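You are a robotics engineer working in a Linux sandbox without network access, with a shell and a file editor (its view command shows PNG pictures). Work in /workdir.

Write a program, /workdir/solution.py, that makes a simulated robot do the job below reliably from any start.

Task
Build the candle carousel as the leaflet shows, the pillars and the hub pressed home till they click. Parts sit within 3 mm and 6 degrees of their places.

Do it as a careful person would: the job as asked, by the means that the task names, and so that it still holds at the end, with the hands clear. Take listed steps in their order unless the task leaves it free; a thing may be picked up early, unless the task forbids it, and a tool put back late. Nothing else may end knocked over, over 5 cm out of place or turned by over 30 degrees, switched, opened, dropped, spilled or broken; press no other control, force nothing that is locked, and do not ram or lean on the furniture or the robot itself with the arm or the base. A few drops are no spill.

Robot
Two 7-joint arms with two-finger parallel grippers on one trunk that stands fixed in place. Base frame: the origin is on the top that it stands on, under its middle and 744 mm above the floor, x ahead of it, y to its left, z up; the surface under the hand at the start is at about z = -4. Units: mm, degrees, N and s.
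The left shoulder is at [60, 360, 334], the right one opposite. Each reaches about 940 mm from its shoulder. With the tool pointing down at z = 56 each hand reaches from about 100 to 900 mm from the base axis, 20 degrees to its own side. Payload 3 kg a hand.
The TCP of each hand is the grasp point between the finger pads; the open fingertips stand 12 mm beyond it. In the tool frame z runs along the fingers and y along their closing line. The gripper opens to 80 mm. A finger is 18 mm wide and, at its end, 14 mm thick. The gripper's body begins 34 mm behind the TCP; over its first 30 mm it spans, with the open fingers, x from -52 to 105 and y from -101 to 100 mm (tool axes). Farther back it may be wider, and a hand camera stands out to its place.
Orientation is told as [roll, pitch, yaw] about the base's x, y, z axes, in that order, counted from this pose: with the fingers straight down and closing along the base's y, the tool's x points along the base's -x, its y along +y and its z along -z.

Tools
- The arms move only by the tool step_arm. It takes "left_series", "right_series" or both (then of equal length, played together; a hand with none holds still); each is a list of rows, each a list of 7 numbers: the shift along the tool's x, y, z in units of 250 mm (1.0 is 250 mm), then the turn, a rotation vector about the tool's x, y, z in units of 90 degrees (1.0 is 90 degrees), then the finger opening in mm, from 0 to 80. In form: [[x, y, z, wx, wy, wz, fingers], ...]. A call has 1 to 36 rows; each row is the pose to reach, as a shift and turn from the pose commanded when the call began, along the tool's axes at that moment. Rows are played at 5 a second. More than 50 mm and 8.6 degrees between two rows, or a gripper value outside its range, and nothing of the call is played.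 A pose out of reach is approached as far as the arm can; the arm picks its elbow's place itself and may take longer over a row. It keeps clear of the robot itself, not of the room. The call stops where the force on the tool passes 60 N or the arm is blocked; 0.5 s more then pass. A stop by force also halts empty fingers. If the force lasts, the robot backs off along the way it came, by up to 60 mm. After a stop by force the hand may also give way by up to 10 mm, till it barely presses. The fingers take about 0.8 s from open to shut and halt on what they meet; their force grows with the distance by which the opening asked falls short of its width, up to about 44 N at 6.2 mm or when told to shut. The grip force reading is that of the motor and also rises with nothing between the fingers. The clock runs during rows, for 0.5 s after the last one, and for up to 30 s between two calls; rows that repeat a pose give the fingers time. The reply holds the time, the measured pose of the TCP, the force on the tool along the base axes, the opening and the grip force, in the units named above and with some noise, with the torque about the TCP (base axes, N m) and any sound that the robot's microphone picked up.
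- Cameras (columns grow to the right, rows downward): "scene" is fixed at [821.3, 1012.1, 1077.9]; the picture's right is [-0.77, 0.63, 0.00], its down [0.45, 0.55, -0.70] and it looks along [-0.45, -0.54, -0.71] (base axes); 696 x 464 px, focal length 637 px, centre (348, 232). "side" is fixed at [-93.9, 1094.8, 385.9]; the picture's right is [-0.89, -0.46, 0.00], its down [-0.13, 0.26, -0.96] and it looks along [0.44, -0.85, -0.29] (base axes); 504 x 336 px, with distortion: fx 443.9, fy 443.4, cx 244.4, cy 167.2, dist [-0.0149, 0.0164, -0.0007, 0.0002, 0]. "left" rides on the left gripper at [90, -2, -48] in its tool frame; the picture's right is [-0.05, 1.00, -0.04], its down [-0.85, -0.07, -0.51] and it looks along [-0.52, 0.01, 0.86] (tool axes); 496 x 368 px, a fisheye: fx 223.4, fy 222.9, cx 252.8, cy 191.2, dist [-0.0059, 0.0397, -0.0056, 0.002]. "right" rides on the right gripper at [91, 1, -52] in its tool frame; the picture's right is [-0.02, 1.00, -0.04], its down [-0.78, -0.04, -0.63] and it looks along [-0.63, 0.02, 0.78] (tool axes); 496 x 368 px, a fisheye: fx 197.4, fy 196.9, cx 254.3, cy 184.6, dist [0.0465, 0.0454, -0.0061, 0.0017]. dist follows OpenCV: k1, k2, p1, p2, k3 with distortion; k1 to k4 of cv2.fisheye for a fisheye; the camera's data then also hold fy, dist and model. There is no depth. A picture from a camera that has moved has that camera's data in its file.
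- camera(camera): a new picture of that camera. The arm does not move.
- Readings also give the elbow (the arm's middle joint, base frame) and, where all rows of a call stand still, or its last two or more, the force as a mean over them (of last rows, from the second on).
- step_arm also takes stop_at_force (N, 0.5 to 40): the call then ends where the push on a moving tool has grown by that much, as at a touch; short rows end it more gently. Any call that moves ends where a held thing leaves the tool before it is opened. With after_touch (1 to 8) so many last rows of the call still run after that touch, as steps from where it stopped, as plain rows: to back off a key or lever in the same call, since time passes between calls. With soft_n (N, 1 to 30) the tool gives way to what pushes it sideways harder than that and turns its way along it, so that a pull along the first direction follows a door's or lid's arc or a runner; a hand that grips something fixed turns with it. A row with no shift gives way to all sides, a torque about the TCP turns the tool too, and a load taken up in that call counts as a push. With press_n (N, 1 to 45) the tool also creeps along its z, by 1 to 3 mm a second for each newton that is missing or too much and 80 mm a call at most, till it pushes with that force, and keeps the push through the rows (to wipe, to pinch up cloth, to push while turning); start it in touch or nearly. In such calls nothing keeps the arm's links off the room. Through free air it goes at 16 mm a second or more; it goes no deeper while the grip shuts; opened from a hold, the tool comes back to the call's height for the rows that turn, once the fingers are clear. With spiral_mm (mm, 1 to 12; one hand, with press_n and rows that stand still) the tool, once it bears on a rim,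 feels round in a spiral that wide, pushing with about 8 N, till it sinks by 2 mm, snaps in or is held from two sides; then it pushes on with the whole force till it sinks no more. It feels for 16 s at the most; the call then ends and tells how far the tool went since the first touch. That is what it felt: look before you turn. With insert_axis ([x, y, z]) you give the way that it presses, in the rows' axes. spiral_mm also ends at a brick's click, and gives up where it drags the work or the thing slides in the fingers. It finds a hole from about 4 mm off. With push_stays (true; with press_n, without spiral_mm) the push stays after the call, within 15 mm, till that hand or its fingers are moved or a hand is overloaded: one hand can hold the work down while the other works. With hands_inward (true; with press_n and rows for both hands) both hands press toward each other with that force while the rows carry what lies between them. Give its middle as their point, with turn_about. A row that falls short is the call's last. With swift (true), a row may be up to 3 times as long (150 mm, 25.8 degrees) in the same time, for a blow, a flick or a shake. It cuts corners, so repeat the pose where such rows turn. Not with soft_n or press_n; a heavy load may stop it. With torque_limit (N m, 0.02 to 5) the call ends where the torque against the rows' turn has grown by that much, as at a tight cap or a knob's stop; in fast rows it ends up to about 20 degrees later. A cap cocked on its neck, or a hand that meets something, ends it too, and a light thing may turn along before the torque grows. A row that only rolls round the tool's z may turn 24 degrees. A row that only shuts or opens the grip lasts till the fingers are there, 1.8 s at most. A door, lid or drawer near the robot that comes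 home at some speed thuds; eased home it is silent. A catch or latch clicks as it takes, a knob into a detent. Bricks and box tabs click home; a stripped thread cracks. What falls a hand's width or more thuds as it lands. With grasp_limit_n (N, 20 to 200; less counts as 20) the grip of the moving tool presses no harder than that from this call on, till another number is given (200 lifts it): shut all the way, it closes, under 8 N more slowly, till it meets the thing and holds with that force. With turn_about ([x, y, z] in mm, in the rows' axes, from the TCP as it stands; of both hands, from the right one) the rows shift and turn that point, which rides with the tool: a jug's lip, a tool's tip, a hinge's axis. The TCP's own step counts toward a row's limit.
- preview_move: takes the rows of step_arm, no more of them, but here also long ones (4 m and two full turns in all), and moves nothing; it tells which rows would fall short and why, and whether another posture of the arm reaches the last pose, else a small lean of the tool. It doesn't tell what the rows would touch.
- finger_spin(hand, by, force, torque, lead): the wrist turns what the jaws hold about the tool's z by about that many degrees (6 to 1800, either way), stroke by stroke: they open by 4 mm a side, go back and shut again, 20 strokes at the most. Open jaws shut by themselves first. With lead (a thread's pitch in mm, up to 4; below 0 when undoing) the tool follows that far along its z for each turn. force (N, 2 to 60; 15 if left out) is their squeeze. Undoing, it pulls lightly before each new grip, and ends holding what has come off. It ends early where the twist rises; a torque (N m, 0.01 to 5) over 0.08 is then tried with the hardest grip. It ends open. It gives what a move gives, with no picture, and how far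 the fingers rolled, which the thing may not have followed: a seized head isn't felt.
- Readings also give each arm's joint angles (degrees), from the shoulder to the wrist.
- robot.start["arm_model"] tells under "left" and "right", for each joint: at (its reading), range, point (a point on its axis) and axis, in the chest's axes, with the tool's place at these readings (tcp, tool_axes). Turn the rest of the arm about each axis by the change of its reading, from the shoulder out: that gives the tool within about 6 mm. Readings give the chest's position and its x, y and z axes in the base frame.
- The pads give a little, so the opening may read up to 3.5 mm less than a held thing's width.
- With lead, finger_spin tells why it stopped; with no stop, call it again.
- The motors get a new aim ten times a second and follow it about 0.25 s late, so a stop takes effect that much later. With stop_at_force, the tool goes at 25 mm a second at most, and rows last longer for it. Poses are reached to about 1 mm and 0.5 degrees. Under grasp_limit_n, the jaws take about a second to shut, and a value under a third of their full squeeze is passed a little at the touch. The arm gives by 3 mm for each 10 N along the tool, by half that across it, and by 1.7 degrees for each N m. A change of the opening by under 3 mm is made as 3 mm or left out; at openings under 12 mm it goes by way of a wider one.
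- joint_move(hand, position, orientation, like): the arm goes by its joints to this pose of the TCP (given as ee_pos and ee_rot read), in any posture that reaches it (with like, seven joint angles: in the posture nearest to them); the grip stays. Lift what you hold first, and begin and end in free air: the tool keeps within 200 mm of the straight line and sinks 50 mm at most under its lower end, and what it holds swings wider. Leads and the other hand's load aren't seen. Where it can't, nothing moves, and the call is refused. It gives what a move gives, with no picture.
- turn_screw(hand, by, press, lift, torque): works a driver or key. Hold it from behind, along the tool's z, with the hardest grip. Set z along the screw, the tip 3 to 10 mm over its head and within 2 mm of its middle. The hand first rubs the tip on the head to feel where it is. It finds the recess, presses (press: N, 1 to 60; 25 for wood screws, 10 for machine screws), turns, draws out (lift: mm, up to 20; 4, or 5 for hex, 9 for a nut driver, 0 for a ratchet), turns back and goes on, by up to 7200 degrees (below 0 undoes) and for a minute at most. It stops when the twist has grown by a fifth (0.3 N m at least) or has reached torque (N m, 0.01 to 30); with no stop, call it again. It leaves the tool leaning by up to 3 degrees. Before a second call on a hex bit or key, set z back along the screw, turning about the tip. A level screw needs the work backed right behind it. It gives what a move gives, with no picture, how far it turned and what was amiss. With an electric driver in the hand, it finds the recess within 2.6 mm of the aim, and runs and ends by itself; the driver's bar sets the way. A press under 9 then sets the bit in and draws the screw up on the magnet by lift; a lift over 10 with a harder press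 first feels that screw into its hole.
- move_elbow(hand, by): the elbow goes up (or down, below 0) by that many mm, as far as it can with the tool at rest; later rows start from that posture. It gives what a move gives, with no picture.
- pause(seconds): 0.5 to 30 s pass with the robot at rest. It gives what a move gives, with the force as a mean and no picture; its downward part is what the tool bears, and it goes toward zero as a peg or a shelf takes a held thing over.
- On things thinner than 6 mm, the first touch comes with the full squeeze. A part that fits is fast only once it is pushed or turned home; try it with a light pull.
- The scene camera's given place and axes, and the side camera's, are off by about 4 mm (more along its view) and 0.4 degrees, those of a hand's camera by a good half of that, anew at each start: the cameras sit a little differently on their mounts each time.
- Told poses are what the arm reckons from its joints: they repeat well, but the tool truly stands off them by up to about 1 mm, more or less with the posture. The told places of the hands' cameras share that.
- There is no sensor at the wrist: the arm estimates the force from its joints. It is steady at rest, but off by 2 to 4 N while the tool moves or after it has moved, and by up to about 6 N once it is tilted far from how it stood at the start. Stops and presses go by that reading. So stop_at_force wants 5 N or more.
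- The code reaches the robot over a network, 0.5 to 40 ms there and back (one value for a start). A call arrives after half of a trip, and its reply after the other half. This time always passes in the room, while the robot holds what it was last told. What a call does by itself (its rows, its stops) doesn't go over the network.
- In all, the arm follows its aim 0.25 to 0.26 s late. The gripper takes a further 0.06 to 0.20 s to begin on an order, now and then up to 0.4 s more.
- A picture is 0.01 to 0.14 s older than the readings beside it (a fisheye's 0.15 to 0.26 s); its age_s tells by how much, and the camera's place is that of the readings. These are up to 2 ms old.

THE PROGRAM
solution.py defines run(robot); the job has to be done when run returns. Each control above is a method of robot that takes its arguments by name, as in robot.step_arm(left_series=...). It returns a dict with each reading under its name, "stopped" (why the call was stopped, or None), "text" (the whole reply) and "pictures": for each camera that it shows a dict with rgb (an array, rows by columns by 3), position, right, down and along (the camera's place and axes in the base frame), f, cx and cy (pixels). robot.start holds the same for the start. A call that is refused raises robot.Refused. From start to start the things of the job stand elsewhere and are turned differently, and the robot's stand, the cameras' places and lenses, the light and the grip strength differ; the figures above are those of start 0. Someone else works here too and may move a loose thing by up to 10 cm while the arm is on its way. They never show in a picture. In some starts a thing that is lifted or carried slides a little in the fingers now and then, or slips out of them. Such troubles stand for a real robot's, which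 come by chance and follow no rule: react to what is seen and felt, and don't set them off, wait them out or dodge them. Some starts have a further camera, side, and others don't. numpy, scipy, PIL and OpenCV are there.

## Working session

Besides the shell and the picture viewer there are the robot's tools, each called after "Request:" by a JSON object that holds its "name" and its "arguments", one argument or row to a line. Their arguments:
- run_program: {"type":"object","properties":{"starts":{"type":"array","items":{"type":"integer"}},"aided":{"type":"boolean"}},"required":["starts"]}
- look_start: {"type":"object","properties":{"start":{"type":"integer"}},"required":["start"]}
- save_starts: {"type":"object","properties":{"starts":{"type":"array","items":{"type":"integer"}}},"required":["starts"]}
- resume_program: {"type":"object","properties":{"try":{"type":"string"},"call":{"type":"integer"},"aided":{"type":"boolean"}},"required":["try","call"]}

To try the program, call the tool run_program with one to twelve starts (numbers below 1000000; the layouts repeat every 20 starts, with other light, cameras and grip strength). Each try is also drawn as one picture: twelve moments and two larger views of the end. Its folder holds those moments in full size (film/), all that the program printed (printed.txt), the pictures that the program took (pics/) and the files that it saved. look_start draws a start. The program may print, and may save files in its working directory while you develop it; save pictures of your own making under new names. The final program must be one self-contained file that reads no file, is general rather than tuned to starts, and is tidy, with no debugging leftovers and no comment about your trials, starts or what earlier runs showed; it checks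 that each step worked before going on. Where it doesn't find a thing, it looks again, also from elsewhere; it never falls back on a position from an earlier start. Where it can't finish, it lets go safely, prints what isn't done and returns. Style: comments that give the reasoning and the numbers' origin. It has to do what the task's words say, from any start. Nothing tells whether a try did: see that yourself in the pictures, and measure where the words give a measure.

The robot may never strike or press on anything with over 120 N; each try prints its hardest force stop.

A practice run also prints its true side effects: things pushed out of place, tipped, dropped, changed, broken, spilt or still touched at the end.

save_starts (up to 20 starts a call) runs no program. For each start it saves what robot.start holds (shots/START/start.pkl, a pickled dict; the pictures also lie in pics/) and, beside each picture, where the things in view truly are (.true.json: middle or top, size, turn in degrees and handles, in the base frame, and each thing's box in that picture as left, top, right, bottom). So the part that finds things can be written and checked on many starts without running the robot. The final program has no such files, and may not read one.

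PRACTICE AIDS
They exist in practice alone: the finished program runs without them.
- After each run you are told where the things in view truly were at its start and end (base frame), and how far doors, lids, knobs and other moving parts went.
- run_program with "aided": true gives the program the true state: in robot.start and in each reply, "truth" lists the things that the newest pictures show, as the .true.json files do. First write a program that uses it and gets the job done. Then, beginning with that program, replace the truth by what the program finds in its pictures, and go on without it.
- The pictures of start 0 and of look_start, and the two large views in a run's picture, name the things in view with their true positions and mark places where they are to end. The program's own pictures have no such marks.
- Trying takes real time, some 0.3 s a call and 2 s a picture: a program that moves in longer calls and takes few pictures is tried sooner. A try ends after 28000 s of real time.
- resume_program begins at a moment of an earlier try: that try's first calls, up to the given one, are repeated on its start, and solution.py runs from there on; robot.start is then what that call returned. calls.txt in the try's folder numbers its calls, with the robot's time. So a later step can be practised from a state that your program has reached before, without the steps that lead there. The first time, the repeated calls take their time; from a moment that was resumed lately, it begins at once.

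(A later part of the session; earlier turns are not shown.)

```bash
cd /workdir && cat src/i_plan.py src/j_survey.py
```

```text
# ---------------------------------------------------------------------------
# Planning one part's move: which part, which seat, which arm, and from which side
# ---------------------------------------------------------------------------
class Seat:
    """A place on another thing. The part goes in over its last depth mm and fits again after period degrees."""

    def __init__(self, kind, owner, local, depth, period):
        self.kind, self.owner, self.local, self.depth, self.period = kind, owner, local, depth, period

    @property
    def pose(self):
        return self.owner.pose @ self.local

    def height_of(self, thing):
        return (inverse(self.pose) @ thing.pose)[2, 3]


# point: lies between the pads. width: of the part there. opening: on the way to it.
# tilts: of the hand against the part's axis, the best first.
Grip = namedtuple("Grip", "point width opening tilts")
STEEP = (0, 10, -10, 17, 24, -20, 32, 40, 48)
LEANING = (20, 25, 15, 30, 36, 42, 50, -20, -30)  # the wrist leans away from the spindle
LEVEL = (60, -50, 70, -60, 80, -70, 90, -80, -90)  # for a part that has fallen over
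GRIPS = {
    # Tall parts are held as far down as the gripper's body, 34 mm behind the TCP, allows.
    "spindle": Grip((0, 0, 192), 6, 28, STEEP),
    "pillar": Grip((0, 0, 148), 16, 36, STEEP),
    "disc": Grip((0, 0, 34), 17, 32, STEEP),
    "toadstool": Grip((0, 0, 41), 28, 44, LEANING),
    "bell": Grip((0, 0, 39), 20, 40, LEANING),
    "tree": Grip((0, 0, 50), 16.5, 36, LEANING),
    "candle": Grip((0, 0, 56), 14, 30, LEANING),
    "crown": Grip((0, 0, 22), 28, 44, STEEP),
    "hub": Grip((0, 0, 34), 58, 76, STEEP),
    "vane": Grip((18.5, 0, 34), 12, 28, STEEP),
}
# On its way down the spindle the disc is held from the side: below 65 degrees the spindle meets the camera.
SIDE_GRIP = Grip((0, 0, 28), 17, 28, (71,))


class Stand:
    """The hand at one end of a move: at grasp in the frame of its subject, which is a thing or a seat."""

    def __init__(self, arm, subject, grasp, opening, rise, balls, failures):
        self.arm, self.subject, self.grasp, self.rise, self.balls = arm, subject, grasp, rise, balls
        self.tool, self.cost, hand = subject.pose @ grasp, np.inf, arm.hand(opening)
        loose = isinstance(subject, Thing) and not subject.seat
        if loose:  # a part that lies flat is taken with the very tips, which just clear its ground
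            sunk = subject.skin[:, 2].min() + 1 - apply(self.tool, hand.skin)[:, 2].min()
            if sunk > 13:
                return
            self.tool = shifted(self.tool, UP * max(sunk, 0))
            self.grasp = inverse(subject.pose) @ self.tool
        wrist = apply(self.tool, (0, 0, -215)) - arm.chain.shoulder
        if norm(wrist[:2]) > 200 and norm(wrist) < 800:
            body = apply(self.tool, hand.skin[hand.skin[:, 2] < -30])
            clutter = arm.world.table + (RACK_TOP if loose else RIM_TOP)
            gap = min(arm.gap(hand, self.tool, balls), body[:, 2].min() - clutter)
            # The pictures place things to 2 mm; from 14 mm on, more room is worth nothing.
            if gap > 2:
                self.cost = max(14 - gap, 0) ** 2 / 6 + max(norm(wrist) - 620, 0) / 15
                self.cost += abs(wrap(bearing(self.tool[:3, 1]) - 90 - bearing(wrist))) / 120  # the wrist's roll
                self.cost += 10 * sum(np.abs((self.tool - T) / (1, 1, 1, 50)).max() < 0.4 for T in failures)

    @cached_property
    def posture(self):
        """The joints rise mm above this stand, if the arm can come straight down from there; else None.

        Near the shoulder a part can be reached only along the tilted fingers.
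        """
        arm, back = self.arm, -self.tool[:3, 2]
        ways = [UP, back / back[2]] if isinstance(self.subject, Thing) and back[2] > 0.6 else [UP]
        for way, joints in product(ways, arm.chain.postures(self.tool)):
            for lift in np.linspace(0, self.rise, 3 + int(self.rise / 80)):
                T = shifted(self.tool, way * lift)
                joints = arm.chain.solve(T, joints)
                if not arm.chain.is_easy(joints) or arm.link_gap(joints, self.balls) < 8:
                    break
                if way is not UP and arm.gap(arm.hand(40), T, self.balls) < 2:
                    break
            else:
                if any(arm.ways_up(joints, self.balls)):
                    return joints
        return None

    def confirm(self, tool):
        """The clearances hold only near the pose for which they were worked out."""
        change = inverse(self.tool) @ tool
        if norm(change[:3, 3]) > 12 or norm(turn_of(change[:3, :3])) > 10:
            raise Changed("a close look calls for another plan")

    @property
    def strain(self):
        """What the posture adds to the cost: a swung or folded elbow, a twisted or straight wrist leave few ways out."""
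        if self.posture is None:
            return np.inf
        _, _, swing, fold, twist, bend, _ = self.posture
        return np.maximum((abs(swing) - 15, fold - 160, abs(twist) - 50, 10 - bend), 0) @ (0.2, 0.3, 0.1, 0.3)


Move = namedtuple("Move", "cost pick place grip")


def plan_move(world, arms, things, seats, grip, failures):
    """The cheapest move of one of the things to one of the seats; a part that is held already has no pick."""
    kind, point = things[0].kind, vec(*grip.point) * world.scale
    holder = next((arm for arm in arms if arm.held), None)
    rise = max(things[0].shape.skin[:, 2].max() - point[2] + 35, 50)
    # The part will have left its old place, and the side grip is made to pass the spindle.
    passed = things + (world.all("spindle") if grip is SIDE_GRIP else [])
    turns = range(0, 360, {"vane": 180, "hub": 30, "candle": 12, "pillar": 12}.get(kind, 6))
    best = Move(np.inf, None, None, grip)
    tilts = grip.tilts + (LEVEL if any(lean_of(thing.pose) > 20 for thing in things) else ())
    for rank, tilt in enumerate(tilts[:1] if holder else tilts):
        for arm in [holder] if holder else sorted(arms, key=lambda arm: arm.is_parked):
            reluctance = 2 * rank + arm.is_parked
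            if reluctance >= best.cost:
                continue
            grasp = inverse(arm.held.local) if holder else pose(point, tool_axes(0, tilt))
            grasps = {turned: upright(point, turned) @ pose(-point) @ grasp for turned in turns}
            picks = [(0, None, 0)]
            if not holder:
                around = {thing: arm.fixtures([thing]) for thing in things}
                stands = [(turned, Stand(arm, thing, grasps[turned], grip.opening, rise, around[thing], failures))
                          for thing in things for turned in turns]
                picks = [(turned, stand, stand.cost) for turned, stand in stands if reluctance + stand.cost < best.cost]
            balls, moves = arm.fixtures(passed), []
            for seat, turned in product(seats, turns):
                fitting = [(pick, cost) for azimuth, pick, cost in picks if (azimuth - turned) % seat.period == 0]
                if fitting:
                    place = Stand(arm, seat, grasps[turned], grip.width + 7, seat.depth + 25, balls, failures)
                    moves += [Move(reluctance + cost + place.cost, pick, place, grip) for pick, cost in fitting]
            for move in sorted(moves, key=lambda move: move.cost):
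                cost = move.cost
                for end in filter(None, (move.pick, move.place)):
                    cost += end.strain if cost < best.cost else 0
                if cost < best.cost:
                    best = move._replace(cost=cost)
    return best


# ---------------------------------------------------------------------------
# Keeping the picture of the table true: the first survey, and the search for what has moved
# ---------------------------------------------------------------------------
class Lookout:
    def __init__(self, world, arms):
        self.world, self.arms = world, arms

    def sweep(self, arm, x=350, height=365):
        """Views of this arm's half of the table; tilted by 30 degrees, its camera looks straight down."""
        arm.other.park()
        views = [arm.look_from(arm.viewpoint(vec(x + ahead, y * arm.side, height + up), 0, tilt)
                               for up in (0, 60, 160) for ahead, tilt in ((0, 30), (50, 30), (0, 15)))
                 for y in (540, 370, 200, 30)]
        return [view for view in views if view]

    def survey(self):
        """Finds every thing, the table's height, the parts' scale and the cameras' true places."""
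        world, views = self.world, []
        # The arm that stands farther out has the freer way.
        for arm in sorted(self.arms, key=lambda arm: -arm.side * arm.pose[1, 3]):
            arm.park()
        for arm in self.arms:
            own = self.sweep(arm)
            arm.camera.gains = np.median([white_balance(view.rgb) for view in own], axis=0)
            for view in own:
                view.balance()
            find_pads(arm.camera, own)
            views += own
        for x in (250, 480, None):
            if world.all("base") or self.find_base(views):
                if world.add_missing(views):
                    break
            if x:
                views += [view for arm in self.arms[::-1] for view in self.sweep(arm, x)]
        for kind, count in COUNTS.items():
            if len(world.all(kind)) < count:
                raise Failed(f"only {len(world.all(kind))} of {count} were found: {kind}")
        world.surveyed = True
        for arm, size_doubt in zip(self.arms[::-1], (0.02, 0.001)):
            self.calibrate_camera(arm, size_doubt)
        for thing in world.things:
            seen = world.sight_loose(thing.kind, views, thing.pose, [thing])
            if thing.kind != "base" and seen.agreement > SEEN:
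                thing.pose = seen.pose

    def find_base(self, views):
        """The sizes vary by some percent, so several are tried."""
        world = self.world
        for scale in (0.96, 0.93, 0.99, 0.90, 1.02):
            world.resize(scale)
            if world.add_missing(views, ["base"]):
                base = world.the("base")
                for arm in self.arms:
                    own = nearest([view for view in views if view.camera is arm.camera], base.middle)
                    self.adopt(*calibrate(arm.camera, own, base.shape, base.pose, 0.03))
                return True
        return False

    def adopt(self, base_pose, size):
        self.world.the("base").pose = base_pose
        self.world.table = base_pose[2, 3]
        self.world.resize(self.world.scale * size)

    def calibrate_camera(self, arm, size_doubt):
        """Close views of the bare base, from both sides and with the fingers at several openings."""
        world, base = self.world, self.world.the("base")
        arm.other.park()
        for _ in range(3):
            heading, views = bearing(base.middle - arm.chain.shoulder), []
            for yaw, tilt, height, opening in ((-90, 0, 104, 80), (0, 40, 134, 50), (0, 0, 84, 20), (90, 0, 104, 80)):
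                arm.grip(opening)
                view = arm.look_from(pose(base.pose[:3, 3] + polar(15, heading + yaw + swing, height + up),
                                          tool_axes(heading + yaw + swing, tilt + more))
                                     for up in (0, 40, 90, 160) for more in (0, 20, -20) for swing in (0, 25, -25))
                if view and self.follow_moves(arm, view):
                    break
                views += [view] if view else []
            else:
                for _ in range(2):
                    self.adopt(*calibrate(arm.camera, views, base.shape, base.pose, size_doubt, world.solids([base])))
                return
        raise Failed("the base does not stay in its place")

    def follow_moves(self, arm, view):
        """Finds again whatever the view shows to have left its place; tells whether the arm went to look."""
        gone = [thing for thing in self.world.things if thing.parent is None and self.world.is_gone(thing, view)]
        for thing in gone:
            print(f"the {thing.kind} is not where it was")
            thing.lost = True
        self.find_lost(arm)
        return bool(gone)

    def watch(self, arm):
        """A view in which all things are where they were."""
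        view = arm.look()
        if self.follow_moves(arm, view):
            raise Changed("something was moved")
        return view

    def find_lost(self, arm):
        """Seeks each lost thing around its last place, from more and more sides, and then all over the table."""
        for thing in [thing for thing in self.world.things if thing.lost]:
            views, last = [], thing.middle
            for sides, span in (((-50, 50), 150), ((0, 100), 250)):
                views += arm.look_around(last, sides=sides)
                if views and self.locate(thing, views, last, span):
                    break
            else:
                for x in (350, 230, 480):
                    views += self.sweep(arm, x) + self.sweep(arm.other, x)
                    if self.locate(thing, views, *TABLE):
                        break
                else:
                    raise Failed(f"the {thing.kind} was not found again")

    def locate(self, thing, views, centre, span):
        """Tells whether the views show the lost thing, standing or fallen."""
        found = self.world.search(thing.kind, views, centre, span)
        if thing.kind not in ("base", "leaflet") and not (found and found[0].agreement > 0.8):
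            found += self.world.search(thing.kind, views, centre, span, fallen=True)
        if found:
            T = max(found, key=lambda seen: seen.agreement).pose
            if thing.kind == "base":  # of the turns that look alike, the nearest keeps the mounted parts right
                T = T @ upright((0, 0, 0), -120 * round((bearing(T[:3, 0]) - bearing(thing.pose[:3, 0])) / 120))
                T[2, 3] = self.world.table
            thing.doubts += norm(T[:3, 3] - thing.pose[:3, 3]) < 5
            thing.pose, thing.lost = T, False
        return bool(found)
```

```bash
cd /workdir && cat src/k_build.py; cat dev/hooks.py; cat dev/build.py
```

```text
# ---------------------------------------------------------------------------
# Building
# ---------------------------------------------------------------------------
# The leaflet's steps, in its order. A place is (part, what it goes on, radius, angle, height, depth of the fit).
STEPS = [
    [("spindle", "base", 0, 0, 22, 24)],
    [("disc", "base", 0, 0, 51.3, 185.7)],
    [(kind, "disc", PEG_RING, angle, 6.3, 10.2) for kind, (_, angle) in SPOTS.items()],
    [("candle", "base", CANDLE_RING, angle, 22.8, 15.2) for angle in (30, 150, 270)],
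    [("pillar", "base", PILLAR_RING, angle, 24, 16) for angle in (90, 210, 330)],
    [("crown", "base", 0, 0, 189.8, 46.6)],
    [("hub", "crown", 0, 0, 32.5, 14.5)],
    [("vane", "hub", VANE_RING, angle, 21, 18.2) for angle in range(0, 360, 60)],
]
CLICKING = ("pillar", "hub")
TIGHT = ("candle", *CLICKING)
CLICKS = {"click", "snap"}  # what the microphone may call it
THREADED = ("disc", "crown", "hub")  # they go over the spindle
ASIDE = {"disc": 110, "crown": 50, "hub": 50, "vane": 75}  # they hide their seats till they are moved this far
PATIENCE = 9  # setbacks with one part before the job is given up

Source = namedtuple("Source", "grip posture pose seat")


class Builder:
    def __init__(self, robot):
        self.world = World()
        self.arms = left, right = [Arm(robot, name, self.world) for name in ("left", "right")]
        left.other, right.other = right, left
        self.lookout = Lookout(self.world, self.arms)
        self.seats, self.unclicked = {}, []
        self.arm, self.source = left, None  # the arm at work, and where it took its part from
        self.failures = []  # tool poses at which something went wrong

    def open_seats(self, step):
        """The seats of a step that are still empty."""
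        scale = self.world.scale
        for kind, owner, radius, angle, height, depth in step:
            period = 120 if kind == "disc" else PERIODS.get(kind, 1)
            local = upright(polar(radius, angle, height) * scale, angle)
            self.seats.setdefault((kind, angle), Seat(kind, self.world.the(owner), local, depth * scale, period))
        seats = [self.seats[kind, angle] for kind, _, _, angle, _, _ in step]
        return [seat for seat in seats if all(thing.seat is not seat for thing in self.world.things)]

    def build(self):
        setbacks = 0
        while seats := next(filter(None, map(self.open_seats, STEPS)), None):
            try:
                self.lookout.find_lost(self.arm)
                if self.arm.held and setbacks % 4 == 3:  # a fresh grip may do better
                    self.put_back()
                if self.advance(seats) in seats:
                    setbacks = 0
            except Failed as failure:
                print(f"{seats[0].kind}: {failure}")
                setbacks += 1
                if setbacks > PATIENCE or str(failure).endswith("not found again"):
                    raise

    def next_move(self, seats):
        world, moves = self.world, []
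        held = [arm.held for arm in self.arms if arm.held]
        # The sockets are free till the pillars come: a part can stand on one to be gripped anew.
        sockets = [pose(polar(PILLAR_RING, angle, 39.5) * world.scale) for angle in (90, 210, 330)]
        for kind in sorted({thing.kind for thing in held or seats}):
            things = held or [thing for thing in world.all(kind) if thing.seat not in self.seats.values()]
            goals = [seat for seat in seats if seat.kind == kind]
            stages = [Seat(kind, world.the("base"), socket, 0, 60) for socket in sockets]
            if kind != "disc":
                move = plan_move(world, self.arms, things, goals, GRIPS[kind], self.failures)
                if kind in SPOTS and not things[0].staged and not (move.place and move.place.cost < 20):
                    move = plan_move(world, self.arms, things, stages, GRIPS[kind], self.failures)
            elif things[0].seat or (held and self.source.grip is SIDE_GRIP):
                move = plan_move(world, self.arms, things, goals, SIDE_GRIP, self.failures)
            else:  # on the tray the hand can't get low enough for the side grip
                move = plan_move(world, self.arms, things, stages, GRIPS[kind], self.failures)
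            moves += [move] if move.place else []
        if not moves:
            raise Failed("no hand can take it to its place")
        # Of the figures, the one with the least room goes first, while the disc is still bare.
        return max(moves, key=lambda move: move.place.cost + (move.cost - 3 * move.pick.cost if move.pick else 0))

    def advance(self, seats):
        """Picks up the next part, or puts the held one down; returns that part or its seat."""
        move = self.next_move(seats)
        stand, action = (move.pick, self.pick) if move.pick else (move.place, self.place)
        self.arm = stand.arm
        try:
            self.arm.other.park()
            action(stand, move.grip)
        except Failed as failure:
            if not isinstance(failure, (Changed, Slipped)):
                self.failures.append(stand.tool)
            raise
        return stand.subject

    def sight(self, thing, views):
        """Corrects the pose of a thing that no hand holds, after that of what it is mounted on."""
        if thing.seat:
            self.sight(thing.parent, views)
        if thing.seat or thing.kind == "base":
            seen = self.world.sight_mounted(thing, views)
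        else:
            seen = self.world.sight_loose(thing.kind, views, thing.pose, [thing])
        if seen.agreement > 0.45:
            thing.pose = seen.pose
        elif seen.count > 100 or not (thing.seat or thing.kind == "base"):  # a held part may hide all of it
            raise Failed(f"the {thing.kind} does not show where it should be")
        return seen

    def sight_held(self, arm, view):
        """Corrects the part's pose in the fingers."""
        thing, others = arm.held, self.world.solids()

        def fit(guess):
            return Sighting([(thing.shape, np.eye(4))], [view], guess, (1, 0.7, 1, 0.7, 1.5, 4), others, np.eye(4),
                            in_hand=True)

        seen = fit(thing.local)
        if seen.agreement < 0.85 or norm((seen.pose - thing.local)[:3, 3]) > 1.5:
            # It may have slid or turned, but only between the flat pads.
            slid = inverse(view.tool) @ hunt(thing.shape, [view], view.tool @ seen.pose, (3, 0, 4, 0, 6, 0), view.tool, others)
            seen = max(seen, fit(slid), key=lambda other: other.agreement + 0.02 * (other is seen))
        if seen.agreement < 0.45:
            raise Failed(f"the {thing.kind} does not show in the fingers as it was taken")
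        thing.local = seen.pose
        view.load = [(thing.shape, view.tool @ thing.local)]
        return seen

    def pick(self, stand, grip):
        arm, thing = stand.arm, stand.subject
        arm.grip(grip.opening)
        arm.travel(stand.posture)
        views = [self.lookout.watch(arm)]
        self.sight(thing, views)
        goal, above = thing.pose @ stand.grasp, arm.pose
        stand.confirm(goal)
        arm.move(shifted(goal, 0.7 * (above - stand.tool)[:3, 3]))
        if arm.feel(goal) > 3:
            arm.move(above)
            raise Failed("the fingers touched something on their way down")
        views.append(arm.look())
        self.sight(thing, views)
        arm.settle(thing.pose @ stand.grasp)
        arm.grip(0)
        # Under the full squeeze the pads give by up to 3.5 mm.
        if not -5 < arm.width - grip.width * self.world.scale < 2 or arm.width < 2:
            width = arm.width
            arm.grip(grip.opening)
            arm.move(above)
            raise Failed(f"the fingers shut to {width:.1f} mm")
        self.source = Source(grip, stand.posture, thing.pose, thing.seat)
        way_out = thing.pose[:3, 2] if lean_of(thing.pose) < 7 else UP
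        thing.attach(arm)
        arm.move(shifted(arm.pose, way_out * (30 if thing.kind in RACKED else 8)), 50)

    def put_back(self):
        """Sets the held part down where it was taken from."""
        arm, thing, (grip, posture, T, seat) = self.arm, self.arm.held, self.source
        arm.travel(posture)
        above = arm.pose
        arm.settle(shifted(T, UP * (30 if thing.kind in RACKED else 8)), thing.local)
        arm.feel(T @ inverse(thing.local), 12)
        thing.attach(seat and seat.owner, seat)
        arm.grip(grip.opening)
        arm.move(above)

    def place(self, stand, grip):
        arm, seat, thing = stand.arm, stand.subject, stand.arm.held
        spun = stand.grasp @ thing.local  # the part's turn in its seat
        threaded = thing.kind in THREADED and seat.depth > 0
        spindle = self.world.the("spindle")

        def over(height, share=0):
            """The part's pose over its seat; by share it follows the lean of the spindle's tip."""
            tip = apply(spindle.pose, UP * spindle.shape.skin[:, 2].max())
            return shifted(seat.pose @ pose(UP * height) @ spun, share * (tip - seat.pose[:3, 3]) * (1, 1, 0))

        arm.travel(stand.posture)
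        views = [self.lookout.watch(arm)]
        self.sight_held(arm, views[0])
        if thing.kind in ASIDE and seat.depth:
            views += arm.look_past(ASIDE[thing.kind])
        self.sight(seat.owner, views)
        if threaded:
            self.sight(spindle, views)
        stand.confirm(over(0) @ inverse(thing.local))
        arm.settle(over(seat.depth + 8, threaded), thing.local)
        views.append(arm.look())
        self.sight_held(arm, views[-1])
        if not threaded:
            self.sight(seat.owner, views)
        arm.settle(over(seat.depth + 2.5, threaded), thing.local)
        above, arm.heard = arm.pose, set()
        if threaded and thing.kind != "hub":
            # Once the tip is through, the part stands the spindle upright.
            for height, share, speed in ((seat.depth - 22, 1, 12), (seat.depth - 24, 0, 12), (15, 0, 25)):
                if arm.feel(over(height, share) @ inverse(thing.local), speed) > 3:
                    arm.move(shifted(above, 10 * UP), 50)
                    raise Failed("it caught on the spindle")
            arm.settle(over(14), thing.local)
        arm.feel(over(-1.5) @ inverse(thing.local), 12)
        if seat.height_of(thing) < seat.depth - 3 and (thing.kind in TIGHT or seat.height_of(thing) > 1.5):
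            self.press(arm, seat)
        if seat.height_of(thing) > 2.5 and not arm.heard & CLICKS:
            short = seat.height_of(thing)
            arm.move(shifted(above, 10 * UP), 50)
            raise Failed(f"it stopped {short:.1f} mm above its place")
        if thing.kind in CLICKING and not arm.heard & CLICKS:
            self.unclicked.append(thing)
        thing.staged = not seat.depth
        thing.attach(seat.owner, seat)
        thing.pose = over(0) @ pose(axes=turn((0, 2 * (thing.kind == "vane"), 0)))  # a vane droops in its hole
        arm.grip(arm.width + (9 if thing.kind in ("vane", *SPOTS) else 16))
        if grip is SIDE_GRIP:
            arm.move(arm.pose @ pose((0, 0, -30)))
        arm.move(shifted(arm.pose, UP * 45))
        self.check(thing, [arm.look()])

    def check(self, thing, views):
        self.sight(thing.parent, views)
        seen = self.world.sight_mounted(thing, views)
        if thing.kind in ("spindle", "disc", *SPOTS) and thing.seat.depth:
            self.sight(self.world.the("spindle"), views)
        if seen.agreement < 0.45:
            raise Failed("it does not show in its place")
        return seen

    def press(self, arm, seat):
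        """Presses the held part home. The arm gives way, so that a step of 3 mm adds only some 7 N."""
        thing, start, rest, aim = arm.held, arm.pose, arm.force, arm.pose
        most = 50 if thing.kind in TIGHT else 14  # no fit needs more than 42 N
        for _ in range(16):
            # Each step also undoes the arm's giving way sideways, which would tilt the part.
            before, goal = arm.pose, pose((*start[:2, 3], arm.pose[2, 3] - 3), start[:3, :3])
            if arm.heard & CLICKS:
                break
            if arm.line(goal)["stopped"]:
                return  # the robot has backed off by itself
            aim, force = aim @ inverse(before) @ goal, norm(arm.force - rest)
            on_its_floor = force > 16 and (before - arm.pose)[2, 3] < 0.4 and seat.height_of(thing) < 0.7
            if force > most or (on_its_floor and thing.kind not in CLICKING):
                break
        arm.line(arm.pose @ inverse(aim) @ arm.pose)  # the aim comes back to where the tool is


def run(robot):
    builder = Builder(robot)
    builder.lookout.survey()
    builder.build()
    for arm in builder.arms:
        arm.park()


# ======================= DEV HOOKS =======================
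import pickle, sys, time, traceback, base64, zlib, io, os, builtins
np.set_printoptions(suppress=True, precision=2, linewidth=200)
class Rec:
    def __init__(s, robot, n0=0):
        s.r=robot; s.start=robot.start; s.Refused=robot.Refused; s.log=[('start',None,robot.start)]; s.n=n0; s.clock=0; s.truth=robot.start.get('truth')
    def __getattr__(s, name):
        def f(**k):
            s.n+=1
            try: o=getattr(s.r,name)(**k)
            except s.Refused as e: s.log.append((name,k,str(e))); raise
            if name!='camera': o={a:b for a,b in o.items() if a not in('pictures','truth')}
            else: s.truth=o.get('truth'); o['pictures'][k['camera']]['n']=s.n
            s.clock=o.get('clock',s.clock); s.log.append((name,k,o))
            extra=[l for l in o['text'].split('\n') if l.startswith('heard')]
            if o.get('stopped') or extra: D('>>',name,o.get('stopped'),extra)
            return o
        return f
REC=None; SNAPS={}; SIGHTS=[]
def D(*a): builtins.print(f'[{REC.n} {REC.clock:.0f}s]',*a)
def print(*a): D('!!',*a)
def P(T): return f'{T[:3,3].round(1)} lean {lean_of(T):.1f} yaw {bearing(T[:3,0]):.1f}'
def wrapm(cls,name):
    def deco(f):
        old=getattr(cls,name); setattr(cls,name,lambda s,*a,**k:f(old,s,*a,**k))
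    return deco
TN={'carousel base':'base','spindle':'spindle','carousel disc':'disc','fir tree':'tree','toadstool':'toadstool','wooden bell':'bell','three-armed crown':'crown','vane':'vane','small red candle':'candle'}
def TR(thing):
    c=[t for t in REC.truth or [] if TN.get(t['name'])==thing.kind]
    if not c: return ''
    t=min(c,key=lambda t:norm(vec(*t['centre'])-thing.middle)); return f"| true mid-mine {(vec(*t['centre'])-thing.middle).round(1)} foot {t['foot_top_z'][0]} tilt {t['tilt']} yaw {t['yaw']}"
@wrapm(View,'__init__')
def _(old,s,camera,picture,opening): old(s,camera,picture,opening); s.n=picture.get('n')
@wrapm(Sighting,'__init__')
def _(old,s,members,views,guess,*a,**k):
    old(s,members,views,guess,*a,**k); s.in_hand=k.get('in_hand'); s.views=views; Sighting.last=s
def keep(tag,S):
    if os.environ.get('REPLAY'): SIGHTS.append((REC.n,tag,S))
@wrapm(Builder,'sight')
def _(old,s,thing,views,*a,**k):
    T=thing.pose; S=None
    try: S=old(s,thing,views,*a,**k); return S
    finally:
        S=S or Sighting.last; keep(thing.kind,S)
        D('  sight',thing.kind,f'agr {S.agreement:.2f} n {S.count} d',(S.pose-T)[:3,3].round(1),'rot',turn_of(S.pose[:3,:3]@T[:3,:3].T).round(1),('in seat '+P(inverse(thing.seat.pose)@S.pose)) if thing.seat else '',TR(thing))
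@wrapm(Builder,'check')
def _(old,s,thing,views,*a,**k):
    S=None
    try: S=old(s,thing,views,*a,**k); return S
    finally:
        S=S or Sighting.last; keep(thing.kind,S)
        D('  check',thing.kind,f'agr {S.agreement:.2f} n {S.count}','in seat '+P(inverse(thing.seat.pose)@S.pose),TR(thing))
@wrapm(Builder,'sight_held')
def _(old,s,arm,views,*a,**k):
    th=arm.held; T=th.local; S=None
    try: S=old(s,arm,views,*a,**k); return S
    finally:
        S=S or Sighting.last; keep('held '+th.kind,S); M=S.pose@inverse(T)
        D('  held',th.kind,f'agr {S.agreement:.2f} n {S.count} tcp',M[:3,3].round(1),'rot',turn_of(M[:3,:3]).round(1),'foot',(S.pose-T)[:3,3].round(1),'w',arm.width,TR(th))
@wrapm(Arm,'feel')
def _(old,s,goal,*a,**k):
    F=s.force; r=old(s,goal,*a,**k); D('  feel','miss',(s.pose-goal)[:3,3].round(1),'dF',(s.force-F).round(1)); return r
for nm in ('pick','place'):
    @wrapm(Builder,nm)
    def _(old,s,stand,grip,nm=nm):
        a=stand.arm; D(nm.upper(),(a.held or stand.subject).kind,a.name,stand.tool[:3,3].round(),f'yaw {wrap(bearing(stand.tool[:3,1])-90):.0f} tilt {np.degrees(np.arcsin(stand.tool[2,0])):.0f} cost {stand.cost:.1f} q',stand.posture.round(),f'cpu {time.process_time():.0f}')
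        r=old(s,stand,grip)
        if nm=='pick': D('  width',a.width,'exp',round(grip.width*s.world.scale,1))
        return r
@wrapm(Builder,'press')
def _(old,s,arm,*a):
    z=arm.pose[2,3]; n=len(REC.log); T=arm.pose
    try: return old(s,arm,*a)
    finally: D('  press',[(round(float(o[arm.name+'_ee_pos'][2]-z),1),round(o[arm.name+'_wrist_force'][2])) for _,_,o in REC.log[n-1:] if arm.name+'_ee_pos' in o],(arm.pose-T)[:3,3].round(1),arm.force)
@wrapm(Lookout,'adopt')
def _(old,s,T,size):
    old(s,T,size); D('  adopt',P(T),'scale',round(s.world.scale,4),[(inverse(a.camera.told)@a.camera.mount)[:3,3].round(1) for a in s.arms],TR(s.world.the('base')))
@wrapm(World,'search')
def _(old,s,kind,*a,**k):
    t=time.process_time(); r=old(s,kind,*a,**k); D('  search',kind,k,[(P(S.pose),round(float(S.agreement),2)) if s.surveyed else S.pose[:3,3].round().tolist() for S in r],f'{time.process_time()-t:.1f}s'); return r
class Pk(pickle.Pickler):
    def persistent_id(s,o):
        if isinstance(o,Rec): return 'REC'
        if isinstance(o,type) and globals().get(o.__name__) is o and o.__module__==Thing.__module__: return o.__name__
class Un(pickle.Unpickler):
    def persistent_load(s,k): return globals()[k]
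def snap(b):
    for a in b.arms: a._hands.clear()
    f=io.BytesIO(); Pk(f).dump(b); return zlib.compress(f.getvalue())
class Stop(BaseException): pass
@wrapm(Builder,'advance')
def _(old,s,seats):
    SNAPS[REC.n]=snap(s)
    if seats[0].kind==STOP_AT: raise Stop()
    return old(s,seats)
@wrapm(Builder,'__init__')
def _(old,s,robot):
    global BUILDER
    BUILDER=s
    if not RESUME: return old(s,robot)
    s.__dict__=Un(io.BytesIO(zlib.decompress(base64.b64decode(RESUME[1])))).load().__dict__; Lookout.survey=lambda s:None
    s.seats={(k if len(k)==2 else (k[0],k[3])):v for k,v in s.seats.items()}
    for o,d in [(s,dict(arm=([a for a in s.arms if a.held]+s.arms)[0],source=None,unclicked=[])),(s.world,dict(surveyed=True))]+[(t,dict(lost=False,staged=False)) for t in s.world.things]:
        for k,v in d.items(): o.__dict__.setdefault(k,v)
real_run=run
def run(robot):
    global REC
    REC=Rec(robot,RESUME[0] if RESUME else 0)
    try: real_run(REC); D('RETURNED')
    except Stop: D('STOPPED')
    except Exception: builtins.print(traceback.format_exc()[-1200:])
    if not os.environ.get('REPLAY'):
        pickle.dump(REC.log,open('log.pkl','wb')); pickle.dump(SNAPS,open('snaps.pkl','wb')); builtins.print(' '*3000)
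"build.py [final] [stop=kind] [resume=run:call]"
import sys,glob,pickle,base64
o=dict(a.split('=') if '=' in a else (a,1) for a in sys.argv[1:])
src='\n\n\n'.join(open(f).read().strip('\n') for f in sorted(glob.glob('/workdir/src/*.py')))+'\n'
if 'final' not in o:
    R=None
    if 'resume' in o:
        r,n=o['resume'].split(':'); R=(int(n),base64.b64encode(pickle.load(open(f'/workdir/runs/{r}/snaps.pkl','rb'))[int(n)]).decode())
    src+=open('/workdir/dev/hooks.py').read()+f"STOP_AT={o.get('stop')!r}\nRESUME={R!r}\n"
    if 'extra' in o: src+=open(o['extra']).read()
compile(src,'s','exec'); open(o.get('out','/workdir/solution.py'),'w').write(src); print(len(src.split('\n')),'lines')
```

```bash
cd /workdir && cat src/f_vision.py
```

```text
# ---------------------------------------------------------------------------
# Seeing: a shape's outline is laid over the pictures and moved onto the edges there
# ---------------------------------------------------------------------------
def tints(rgb):
    """ln(red / green), ln(blue / green) and ln(brightness); the 8 counts calm the grain in the dark."""
    logs = np.log(np.maximum(rgb, 0) + 8)
    return np.stack([logs[..., 0] - logs[..., 1], logs[..., 2] - logs[..., 1],
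                     (logs[..., 0] + logs[..., 1]) / 2], -1)


def likeness(tint, paint):
    """From 0 to 1: how well a tint agrees with a paint."""
    hue, half_angle, least, greatest = np.moveaxis(PAINT_TABLE[paint], -1, 0)
    strength = np.hypot(tint[..., 0], tint[..., 1]) + 1e-3
    off_hue = np.abs(wrap(np.degrees(np.arctan2(tint[..., 1], tint[..., 0])) - hue)) - half_angle
    misfit = ((np.maximum(off_hue, 0) / 10) ** 2 + (np.maximum(1 - strength / least, 0) / 0.35) ** 2
              + (np.maximum(strength - greatest, 0) / 0.12) ** 2)
    return 1 / (1 + misfit ** 2)


def edge_likeness(inner, outer, paint):
    """From 0 to 1: how much it looks as if this paint ended between two tints."""
    step = inner - outer
    contrast = np.sqrt(step[..., 0] ** 2 + step[..., 1] ** 2 + 0.3 * step[..., 2] ** 2)
    contrast = np.where(paint == PAINT["dark"], -0.5 * step[..., 2], contrast)
    contrast = np.where(paint == PAINT["steel"], 2 * contrast, contrast)
    contrast = np.where((paint == PAINT["white"]) & (step[..., 2] < -0.2), 0, contrast)
    return likeness(inner, paint) * np.clip((contrast - 0.04) / 0.25, 0, 1)


def white_balance(rgb):
    """Gains that turn the commonest near-grey, which is the table's, into grey."""
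    tint = tints(rgb[::3, ::3].reshape(-1, 3).astype(float))
    tint = tint[(tint[:, 2] > np.log(50)) & (tint[:, 2] < np.log(240)), :2]
    grey = np.zeros(2)
    for window in (0.3, 0.2, 0.15, 0.1, 0.07, 0.07):
        grey = np.median(tint[norm(tint - grey) < window], axis=0)
    return np.exp(-vec(grey[0], 0, grey[1]))


def camera_pose(picture):
    axes = np.array([picture["right"], picture["down"], picture["along"]], float).T
    return pose(picture["position"], Rotation.from_matrix(axes).as_matrix())


class Camera:
    """A hand's camera: where it is told to sit on the tool, and where it is found to sit."""

    def __init__(self, picture, tool):
        self.told = inverse(tool) @ camera_pose(picture)
        self.mount = self.told.copy()
        self.gains = np.ones(3)
        self.focal = vec(picture["f"], picture["fy"])
        self.centre = vec(picture["cx"], picture["cy"]) - 0.5  # told from the corner of the first pixel
        self.dist = np.array(picture["dist"], float)

    def pixels(self, points):
        """OpenCV's fisheye model, for points in the camera's frame."""
        off_axis = np.hypot(points[..., 0], points[..., 1]) + 1e-9
        angle = np.arctan2(off_axis, points[..., 2])
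        bent = angle * np.polyval([*self.dist[::-1], 1], angle * angle)
        return self.centre + self.focal * points[..., :2] * (bent / off_axis)[..., None]


class View:
    """One picture of a hand's camera, with the hand as it stood."""

    def __init__(self, camera, picture, opening):
        self.camera = camera
        self.tool = camera_pose(picture) @ inverse(camera.told)
        self.raw = picture["rgb"]
        self.hand = finger_shape(opening)
        self.load = []  # (shape, pose) of what the hand held
        self.balance()

    def balance(self):
        self.rgb = (self.raw * self.camera.gains).astype(np.float32)
        self.tint = tints(cv2.GaussianBlur(self.rgb, (0, 0), 0.6)).astype(np.float32)
        self._patches = {}

    @property
    def frame(self):
        return self.tool @ self.camera.mount

    @property
    def eye(self):
        return self.frame[:3, 3]

    def pixels(self, points):
        return self.camera.pixels(apply(inverse(self.frame), points))

    def shows(self, pixels):
        """Whether pixels lie in the picture and in the lens's circle, which is about as wide."""
        height, width = self.rgb.shape[:2]
        return ((pixels > 4).all(-1) & (pixels < (width - 5, height - 5)).all(-1)
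                & (norm(pixels - self.camera.centre) < 0.475 * width))

    @staticmethod
    def sample(image, pixels):
        grid = pixels.reshape(len(pixels), -1, 2).astype(np.float32)
        values = cv2.remap(image, grid, None, cv2.INTER_LINEAR, borderMode=cv2.BORDER_REPLICATE)
        return values.reshape(*pixels.shape[:-1], *image.shape[2:])

    def patches(self, paint):
        """A picture that is high where this paint stands out from what is around it."""
        if paint not in self._patches:
            like = likeness(self.tint, paint).astype(np.float32)
            if paint in (PAINT["steel"], PAINT["dark"]):
                # Neither has a colour of its own: they are thin things darker than their ground.
                ground = cv2.morphologyEx(self.tint[..., 2], cv2.MORPH_CLOSE, np.ones((11, 11)))
                like *= np.clip((ground - self.tint[..., 2]) / 0.25, 0, 1)
            self._patches[paint] = cv2.GaussianBlur(like, (0, 0), 1.2) - 0.6 * cv2.blur(like, (41, 41))
        return self._patches[paint]

    def cast(self, shape, T, points):
        """Depth and paint at which the rays toward these points meet a shape."""
        eye = apply(inverse(T), self.eye)
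        rays = unit(points.reshape(-1, 3) - self.eye) @ T[:3, :3]
        depth, paint = np.full(len(rays), np.inf), np.full(len(rays), -1)
        near = norm(np.cross(rays, shape.middle - eye)) < shape.radius
        if near.any():
            depth[near], paint[near] = shape.cast(eye, rays[near])
        paint[np.isinf(depth)] = -1
        return depth.reshape(points.shape[:-1]), paint.reshape(points.shape[:-1])


class Outline:
    """The points of a shape at which a view should show one of its paints ending."""

    def __init__(self, view, shape, T, others=(), spacing=2.5, offset=np.eye(4)):
        """The shape stands at T @ offset, the points are kept in T's frame; others may hide some."""
        self.view = view
        T = T @ offset
        eye = apply(inverse(T), view.eye)
        focal = view.camera.focal[0]
        local, tangent = shape.creases(eye, spacing * max(norm(eye - shape.middle), 60) / focal)
        points, tangent = apply(T, local), tangent @ T[:3, :3].T
        distance = norm(points - view.eye)
        # One pixel across the line; rays at these many pixels tell the paints on its two sides.
        across = unit(np.cross(tangent, points - view.eye)) * (distance / focal)[:, None]
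        probes = points + vec(-1.5, -0.1, 0.1, 1.5)[:, None, None] * across
        depth, paint = view.cast(shape, T, probes)
        on_line = np.abs(depth[1:3] - distance) < 4
        # Of two paints, the nearer or the more telling one counts as the inside.
        flip = on_line[1] & (~on_line[0] | np.isin(paint[1], (PAINT["wood"], PAINT["white"])))
        keep = on_line.any(0) & (depth[1:3].min(0) > distance - 4) & (paint[1] != paint[2])
        keep &= (paint[0] == paint[1]) & (paint[2] == paint[3])
        self.whole = max(keep.sum(), 1)
        keep &= view.shows(view.pixels(points))
        probes = points[keep] + vec(-3, 3)[:, None, None] * across[keep]
        free = np.ones(keep.sum(), bool)
        for other, place in [(view.hand, view.tool), *others]:
            free &= view.cast(other, place, probes)[0].min(0, initial=np.inf) > distance[keep] - 3
        keep[keep] = free
        self.points = apply(offset, local[keep])
        self.outward = (np.where(flip[:, None], -across, across) @ T[:3, :3] @ offset[:3, :3].T)[keep]
        self.paint = np.where(flip, paint[2], paint[1])[keep]

    def scores(self, poses, reach=1.5, count=90):
        """For each pose, the summed likeness of the outline's points, and how many were used."""
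        chosen = np.unique(np.linspace(0, len(self.points) - 1, min(count, len(self.points))).astype(int))
        if not len(chosen):
            return np.zeros(len(poses)), 0
        sides = self.points[chosen] + vec(-reach, reach)[:, None, None] * self.outward[chosen]
        seen = inverse(self.view.frame) @ poses
        points = np.einsum("pij,snj->psni", seen[:, :3, :3], sides) + seen[:, None, None, :3, 3]
        tint = View.sample(self.view.tint, self.view.camera.pixels(points))
        return edge_likeness(tint[:, 0], tint[:, 1], self.paint[chosen]).sum(1), len(chosen)

    def find_edges(self, T, reach):
        """Looks up to reach pixels across the outline at pose T for the edge that belongs to it."""
        pixels = self.view.pixels(apply(T, self.points))
        self.normal = unit(self.view.pixels(apply(T, self.points + self.outward)) - pixels)
        along = self.normal[:, ::-1] * (1, -1)
        steps = np.arange(-reach - 2, reach + 2.1, 0.5)
        grid = pixels[:, None] + steps[:, None] * self.normal[:, None]
        rgb = sum(View.sample(self.view.rgb, grid + k * along[:, None]) for k in (-1, 0, 1)) / 3
        tint = tints(rgb)
        change = ndimage.gaussian_filter1d(rgb, 1.3, axis=1, order=1)
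        # Shadows and shading change all channels alike, so a change of hue counts more.
        slope = norm(change - 0.5 * change.mean(-1, keepdims=True))
        before, here, after = slope[:, 3:-5], slope[:, 4:-4], slope[:, 5:-3]
        like = edge_likeness(tint[:, 1:-7], tint[:, 8:], self.paint[:, None])
        merit = like * np.sqrt(here) * (here >= before) * (here > after)
        merit *= 1 - 0.4 * (steps[4:-4] / reach) ** 2
        best = np.arange(len(merit)), merit.argmax(1)
        bend = np.minimum(before[best] - 2 * here[best] + after[best], -1e-6)
        offset = steps[4:-4][best[1]] + 0.25 * np.clip((before[best] - after[best]) / bend, -1, 1)
        self.edges = pixels + offset[:, None] * self.normal
        self.trust = like[best] * (merit[best] > 0)

    def misses(self, T):
        return ((self.view.pixels(apply(T, self.points)) - self.edges) * self.normal).sum(1)


def least_misses(misses, trust, start, reach):
    """Robust Gauss-Newton. The unknowns are scaled so that 1 is what each is expected to be off by."""
    x = np.array(start, float)
    for width in (reach, reach / 2, reach / 3, reach / 4):
        now = misses(x)
        J = np.array([(misses(x + 0.01 * step) - now) / 0.01 for step in np.eye(len(x))]).T
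        weight = trust / (1 + (now / max(width, 0.6)) ** 2) ** 2
        x -= np.linalg.solve(J.T @ (weight[:, None] * J) + np.eye(len(x)), J.T @ (weight * now) + x)
    return x


def nudged(T, change, about):
    """T shifted by change[:3] and turned by change[3:], both in the frame about."""
    return about @ pose(change[:3], turn(change[3:])) @ inverse(about) @ T


def hunt(shape, views, guess, doubt, about, others=()):
    """A random search for the pose whose outline lies best on edges; it brings a Sighting within reach."""
    draws = np.random.default_rng(0).normal(size=(5, 400, 6)) * doubt
    for share, changes in zip((1, 0.8, 0.6, 0.4, 0.2), draws):
        poses = np.array([guess, *(nudged(guess, share * change, about) for change in changes)])
        score = sum(Outline(view, shape, guess, others).scores(poses, 1 + 2 * share, 60)[0] for view in views)
        guess = poses[np.argmax(score)]
    return guess


class Sighting:
    """A pose fitted to some views. agreement: the share of the visible outline that lies on edges."""

    def __init__(self, members, views, guess, doubt, others=(), about=None, start=None, reach=4.0, in_hand=False):
        """members: (shape, offset) pairs that move as one. start: a better first pose than guess.

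        doubt: by how many mm and degrees guess may be off, along the axes of the frame about.
        reach: how many mm from the first outline its edges are sought. in_hand: poses are in the tool's frame.
        """
        about = pose(guess[:3, 3]) if about is None else about
        # The seventh unknown: blur makes all of an outline seem up to a third of a pixel wider or thinner.
        doubt = np.maximum(vec(*doubt, 0.3), 1e-4)
        x = np.zeros(7)
        if start is not None:
            lead = inverse(about) @ start @ inverse(guess) @ about
            x[:6] = np.r_[lead[:3, 3], turn_of(lead[:3, :3])] / doubt[:6]

        def place(x, view):
            T = nudged(guess, (x * doubt)[:6], about)
            return view.tool @ T if in_hand else T

        def misses(x):
            places = {view: place(x, view) for view in views}
            return np.concatenate([line.misses(places[line.view]) for line in lines]) + x[6] * doubt[6]

        self.pose, self.agreement, self.count, self.visible, self.lines = guess, 0.0, 0, 0.0, []
        for share in (1, 0.6, 0.3) if reach < 5 else (1, 0.7, 0.4, 0.15):
            lines = [Outline(view, shape, place(x, view), [*others, *([] if in_hand else view.load)], offset=offset)
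                     for view in views for shape, offset in members]
            self.visible = max((len(line.points) / line.whole for line in lines[::len(members)]), default=0)
            lines = [line for line in lines if len(line.points)]
            if not lines:
                return
            for line in lines:
                T = place(x, line.view)
                distance = norm(apply(T, line.points.mean(0)) - line.view.eye)
                pixels = np.clip(round(share * reach * line.view.camera.focal[0] / distance), 2, 14)
                line.find_edges(T, pixels)
            trust = np.concatenate([line.trust for line in lines])
            x = least_misses(misses, trust, x, pixels)
        self.pose, self.lines, self.count = nudged(guess, (x * doubt)[:6], about), lines, len(trust)
        self.agreement = (np.minimum(trust / 0.3, 1) * (np.abs(misses(x)) < 1.3)).sum() / (len(trust) + 3)


def calibrate(camera, views, shape, guess, size_doubt, others=()):
    """Corrects the camera's mount from views of the base, which stands level, and of the fingers.

    The fingers fix the camera's place on the tool, the base its axes; the views' distances
    from each other give the base's size. Returns the base's pose and that size factor.
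    """
    # The mount is said to be off by a good 2 mm, more along the view, and by 0.2 degrees.
    doubt = vec(3, 3, 5, 0.3, 0.3, 0.3, 20, 20, 20, 10, size_doubt)

    def settle(x):
        change = x * doubt
        camera.mount = camera.told @ pose(change[:3], turn(change[3:6]))
        T = pose(guess[:3, 3] + change[6:9], turn(UP * change[9]) @ guess[:3, :3])
        return T, 1 + change[10]

    def misses(x):
        T, size = settle(x)
        grown = T @ np.diag([size, size, size, 1])
        return np.concatenate([line.misses(grown) for line in lines]
                              + [line.misses(line.view.tool) for line in pads])

    lead = inverse(camera.told) @ camera.mount
    x = np.r_[lead[:3, 3], turn_of(lead[:3, :3]), np.zeros(5)] / doubt
    for reach in (6, 4, 2.5, 2):
        T, size = settle(x)
        lines = [line for line in (Outline(view, shape, T, others) for view in views) if len(line.points)]
        pads = [pad_outline(view) for view in views]
        for line in lines:
            line.find_edges(T @ np.diag([size, size, size, 1]), reach)
        for line in pads:
            line.find_edges(line.view.tool, min(reach, 3))
        x = least_misses(misses, np.concatenate([line.trust for line in lines + pads]), x, reach)
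    return settle(x)


def pad_outline(view):
    """The outline of the black pads, without their grooved inner faces."""
    line = Outline(view, view.hand, view.tool, spacing=1.5)
    dark = line.paint == PAINT["dark"]
    keep = dark & (np.abs(line.points[:, 1]) > np.abs(line.points[dark, 1]).min() + 1.5)
    line.points, line.outward, line.paint = line.points[keep], line.outward[keep], line.paint[keep]
    return line


def grid(*ranges):
    return np.stack(np.meshgrid(*ranges, indexing="ij"), -1).reshape(-1, len(ranges)).astype(float)


def moved_copies(T, shifts):
    poses = np.tile(T, (len(shifts), 1, 1))
    poses[:, :3, 3] += shifts
    return poses


def find_pads(camera, views):
    """A first correction of the camera's place on the tool: the shift that puts the pads right."""
    for span, reach in ((9.0, 3.0), (1.8, 1.5)):
        shifts = grid(*[np.linspace(-span, span, 13)] * 3)
        score = sum(pad_outline(view).scores(view.tool @ moved_copies(np.eye(4), shifts), reach)[0]
                    for view in views)
        camera.mount = shifted(camera.mount, -shifts[score > 0.98 * score.max()].mean(0))


def likely_places(shape, views, stances, centre, span):
    """Poses within span (x, y) of centre at which the views show the shape's paints, the likeliest first.

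    Each of the stances, poses over the origin, is tried at every point of a 3 mm grid.
    """
    step = 3.0 if shape.radius < 200 else 9.0
    cores = np.array([apply(stance, [point for point, _ in shape.core]) for stance in stances])
    xs, ys = (np.arange(-half, half, step) for half in span + np.abs(cores[..., :2]).max((0, 1)))
    cells = (grid(xs, ys, [0]) + vec(*centre[:2], 0)).reshape(len(xs), -1, 3)
    levels, paints = 5 * np.round(cores[..., 2] / 5), np.array([paint for _, paint in shape.core])
    layers = {}  # how much of a paint the views show over each cell, at one level
    for level in np.unique(levels):
        wanted = np.unique(paints[(levels == level).any(0)])
        amounts, weights = 0, 0.05
        for view in views:
            pixels = view.pixels(cells + level * UP)
            weight = view.shows(pixels) * (300 / norm(cells - view.eye)) ** 4  # near views count most
            amounts += weight * np.array([View.sample(view.patches(paint), pixels) for paint in wanted])
            weights += weight
        layers.update({(level, paint): np.float32(amount / weights) for paint, amount in zip(wanted, amounts)})
    best, which = np.zeros(cells.shape[:2]), np.zeros(cells.shape[:2], int)
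    for index, core in enumerate(cores):
        score = sum(np.roll(layers[level, paint], (round(-x / step), round(-y / step)), (0, 1))
                    for (x, y, _), level, paint in zip(core, levels[index], paints))
        which[score > best] = index
        best = np.maximum(best, score)
    peaks = (best == ndimage.maximum_filter(best, 7)) & (best > 0.1 * len(shape.core))
    peaks &= (np.abs(cells[..., :2] - centre[:2]) < span).all(-1)
    return [shifted(stances[which[peaks][k]], cells[peaks][k]) for k in np.argsort(-best[peaks])[:200]]
```

```bash
cd /workdir && cat dev/ed.py dev/t17.py dev/t20.py dev/sum.sh dev/pr.sh dev/snapl.py; ls runs | tail -30; du -sh runs; df -h /workdir | tail -1
```

```text
def sub(f,a,b):
    import glob
    p=glob.glob(f'/workdir/src/{f}*.py')[0] if '/' not in f else f; s=open(p).read()
    assert s.count(a)==1,(f,s.count(a),a[:80]); open(p,'w').write(s.replace(a,b))
def span(f,a,z,b):
    "replace from a up to (not including) z"
    import glob
    p=glob.glob(f'/workdir/src/{f}*.py')[0] if '/' not in f else f; s=open(p).read()
    assert s.count(a)==1,(f,s.count(a),a[:80]); i=s.index(a); j=s.index(z,i+1) if z else len(s); open(p,'w').write(s[:i]+b+s[j:])
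"why no plan: t17.py run n"
import sys,collections
from snapl import load
G,b=load(sys.argv[1],int(sys.argv[2])); globals().update({k:v for k,v in G.items() if k!='print'})
S=[]; old=Stand.__init__
def init(s,arm,subject,grasp,opening,*a,**k): old(s,arm,subject,grasp,opening,*a,**k); s.opening=opening; S.append(s)
Stand.__init__=init
seats=next(filter(None,map(b.open_seats,STEPS)))
t=time.process_time()
try: m=b.next_move(seats); print('plan',m.cost,[(e.arm.name,e.tool[:3,3].round(),e.posture.round(),round(np.degrees(np.arcsin(e.tool[2,0])))) for e in (m.pick,m.place) if e])
except Failed as e: print(e)
print('cpu',time.process_time()-t)
R=collections.defaultdict(list)
for s in S: R[s.arm.name,type(s.subject).__name__,round(np.degrees(np.arcsin(s.grasp[2,0])))].append(s)
if len(sys.argv)<4:
  for k,v in sorted(R.items()):
    ok=[s for s in v if s.cost<np.inf]
    print(k,v[0].tool[:3,3].round(),len(v),'fit',len(ok),'posture',sum(s.posture is not None for s in ok[:60]),'best gap %.1f'%max(s.arm.gap(s.arm.hand(s.opening),s.tool,s.balls) for s in v))
from lab import *
w=World()
for k in COUNTS:
    if k not in('base','leaflet'):
        R=w.shapes[k].rests; T=w.tumbles(k); print(k,len(R),sorted({round(float(d[2]),2) for d in R}) if k!='vane' else np.round(R,2).tolist(),len(T),apply(T[75],w.shapes[k].middle),apply(T[75],w.shapes[k].skin)[:,2].min())
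#!/bin/bash
# sum.sh NNN : problems of all runs of a batch
for d in $(ls -d /workdir/runs/$1_start* | sort -V); do echo "== $(basename $d)"; grep '!!\|RETURNED\|STOPPED\|Error\|Failed:\|heard' $d/printed.txt | grep -v "'heard: snap'" | sed 's/  */ /g' | cut -c1-${3:-140} | uniq -f2 | head -${2:-8}; done
#!/bin/bash
# pr.sh run from-pattern [maxlines]
sed -n "/$2/,\$p" /workdir/runs/$1/printed.txt | grep -v '^ *$' | grep -v '^    \|^  File' | sed 's/  */ /g' | cut -c1-230 | head -${3:-60}
"load(run,n): the Builder of a snapshot, with the current src"
import subprocess,pickle,io,zlib,os
def load(run,n):
    p=f'/tmp/sl_{os.getpid()}.py'; subprocess.run(['python3','/workdir/dev/build.py','out='+p],capture_output=True)
    G={'__name__':'sol'}; exec(compile(open(p).read(),p,'exec'),G)
    class R: n=0; clock=0; truth=None
    G['REC']=R()
    b=G['Un'](io.BytesIO(zlib.decompress(pickle.load(open(f'/workdir/runs/{run}/snaps.pkl','rb'))[n]))).load()
    return G,b
007_start0
008_start0
009_start0
009_start2
009_start3
009_start4
010_start0
011_start0
011_start2
011_start3
011_start4
012_start2
013_start2
014_start2
015_start2
016_start2
017_start2
018_start2
019_start0
019_start1
019_start10
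019_start11
019_start12
019_start3
019_start4
019_start5
019_start6
019_start7
019_start8
019_start9
1.2G	runs
/dev/vda        252G  2.7G   79G   4% /
```

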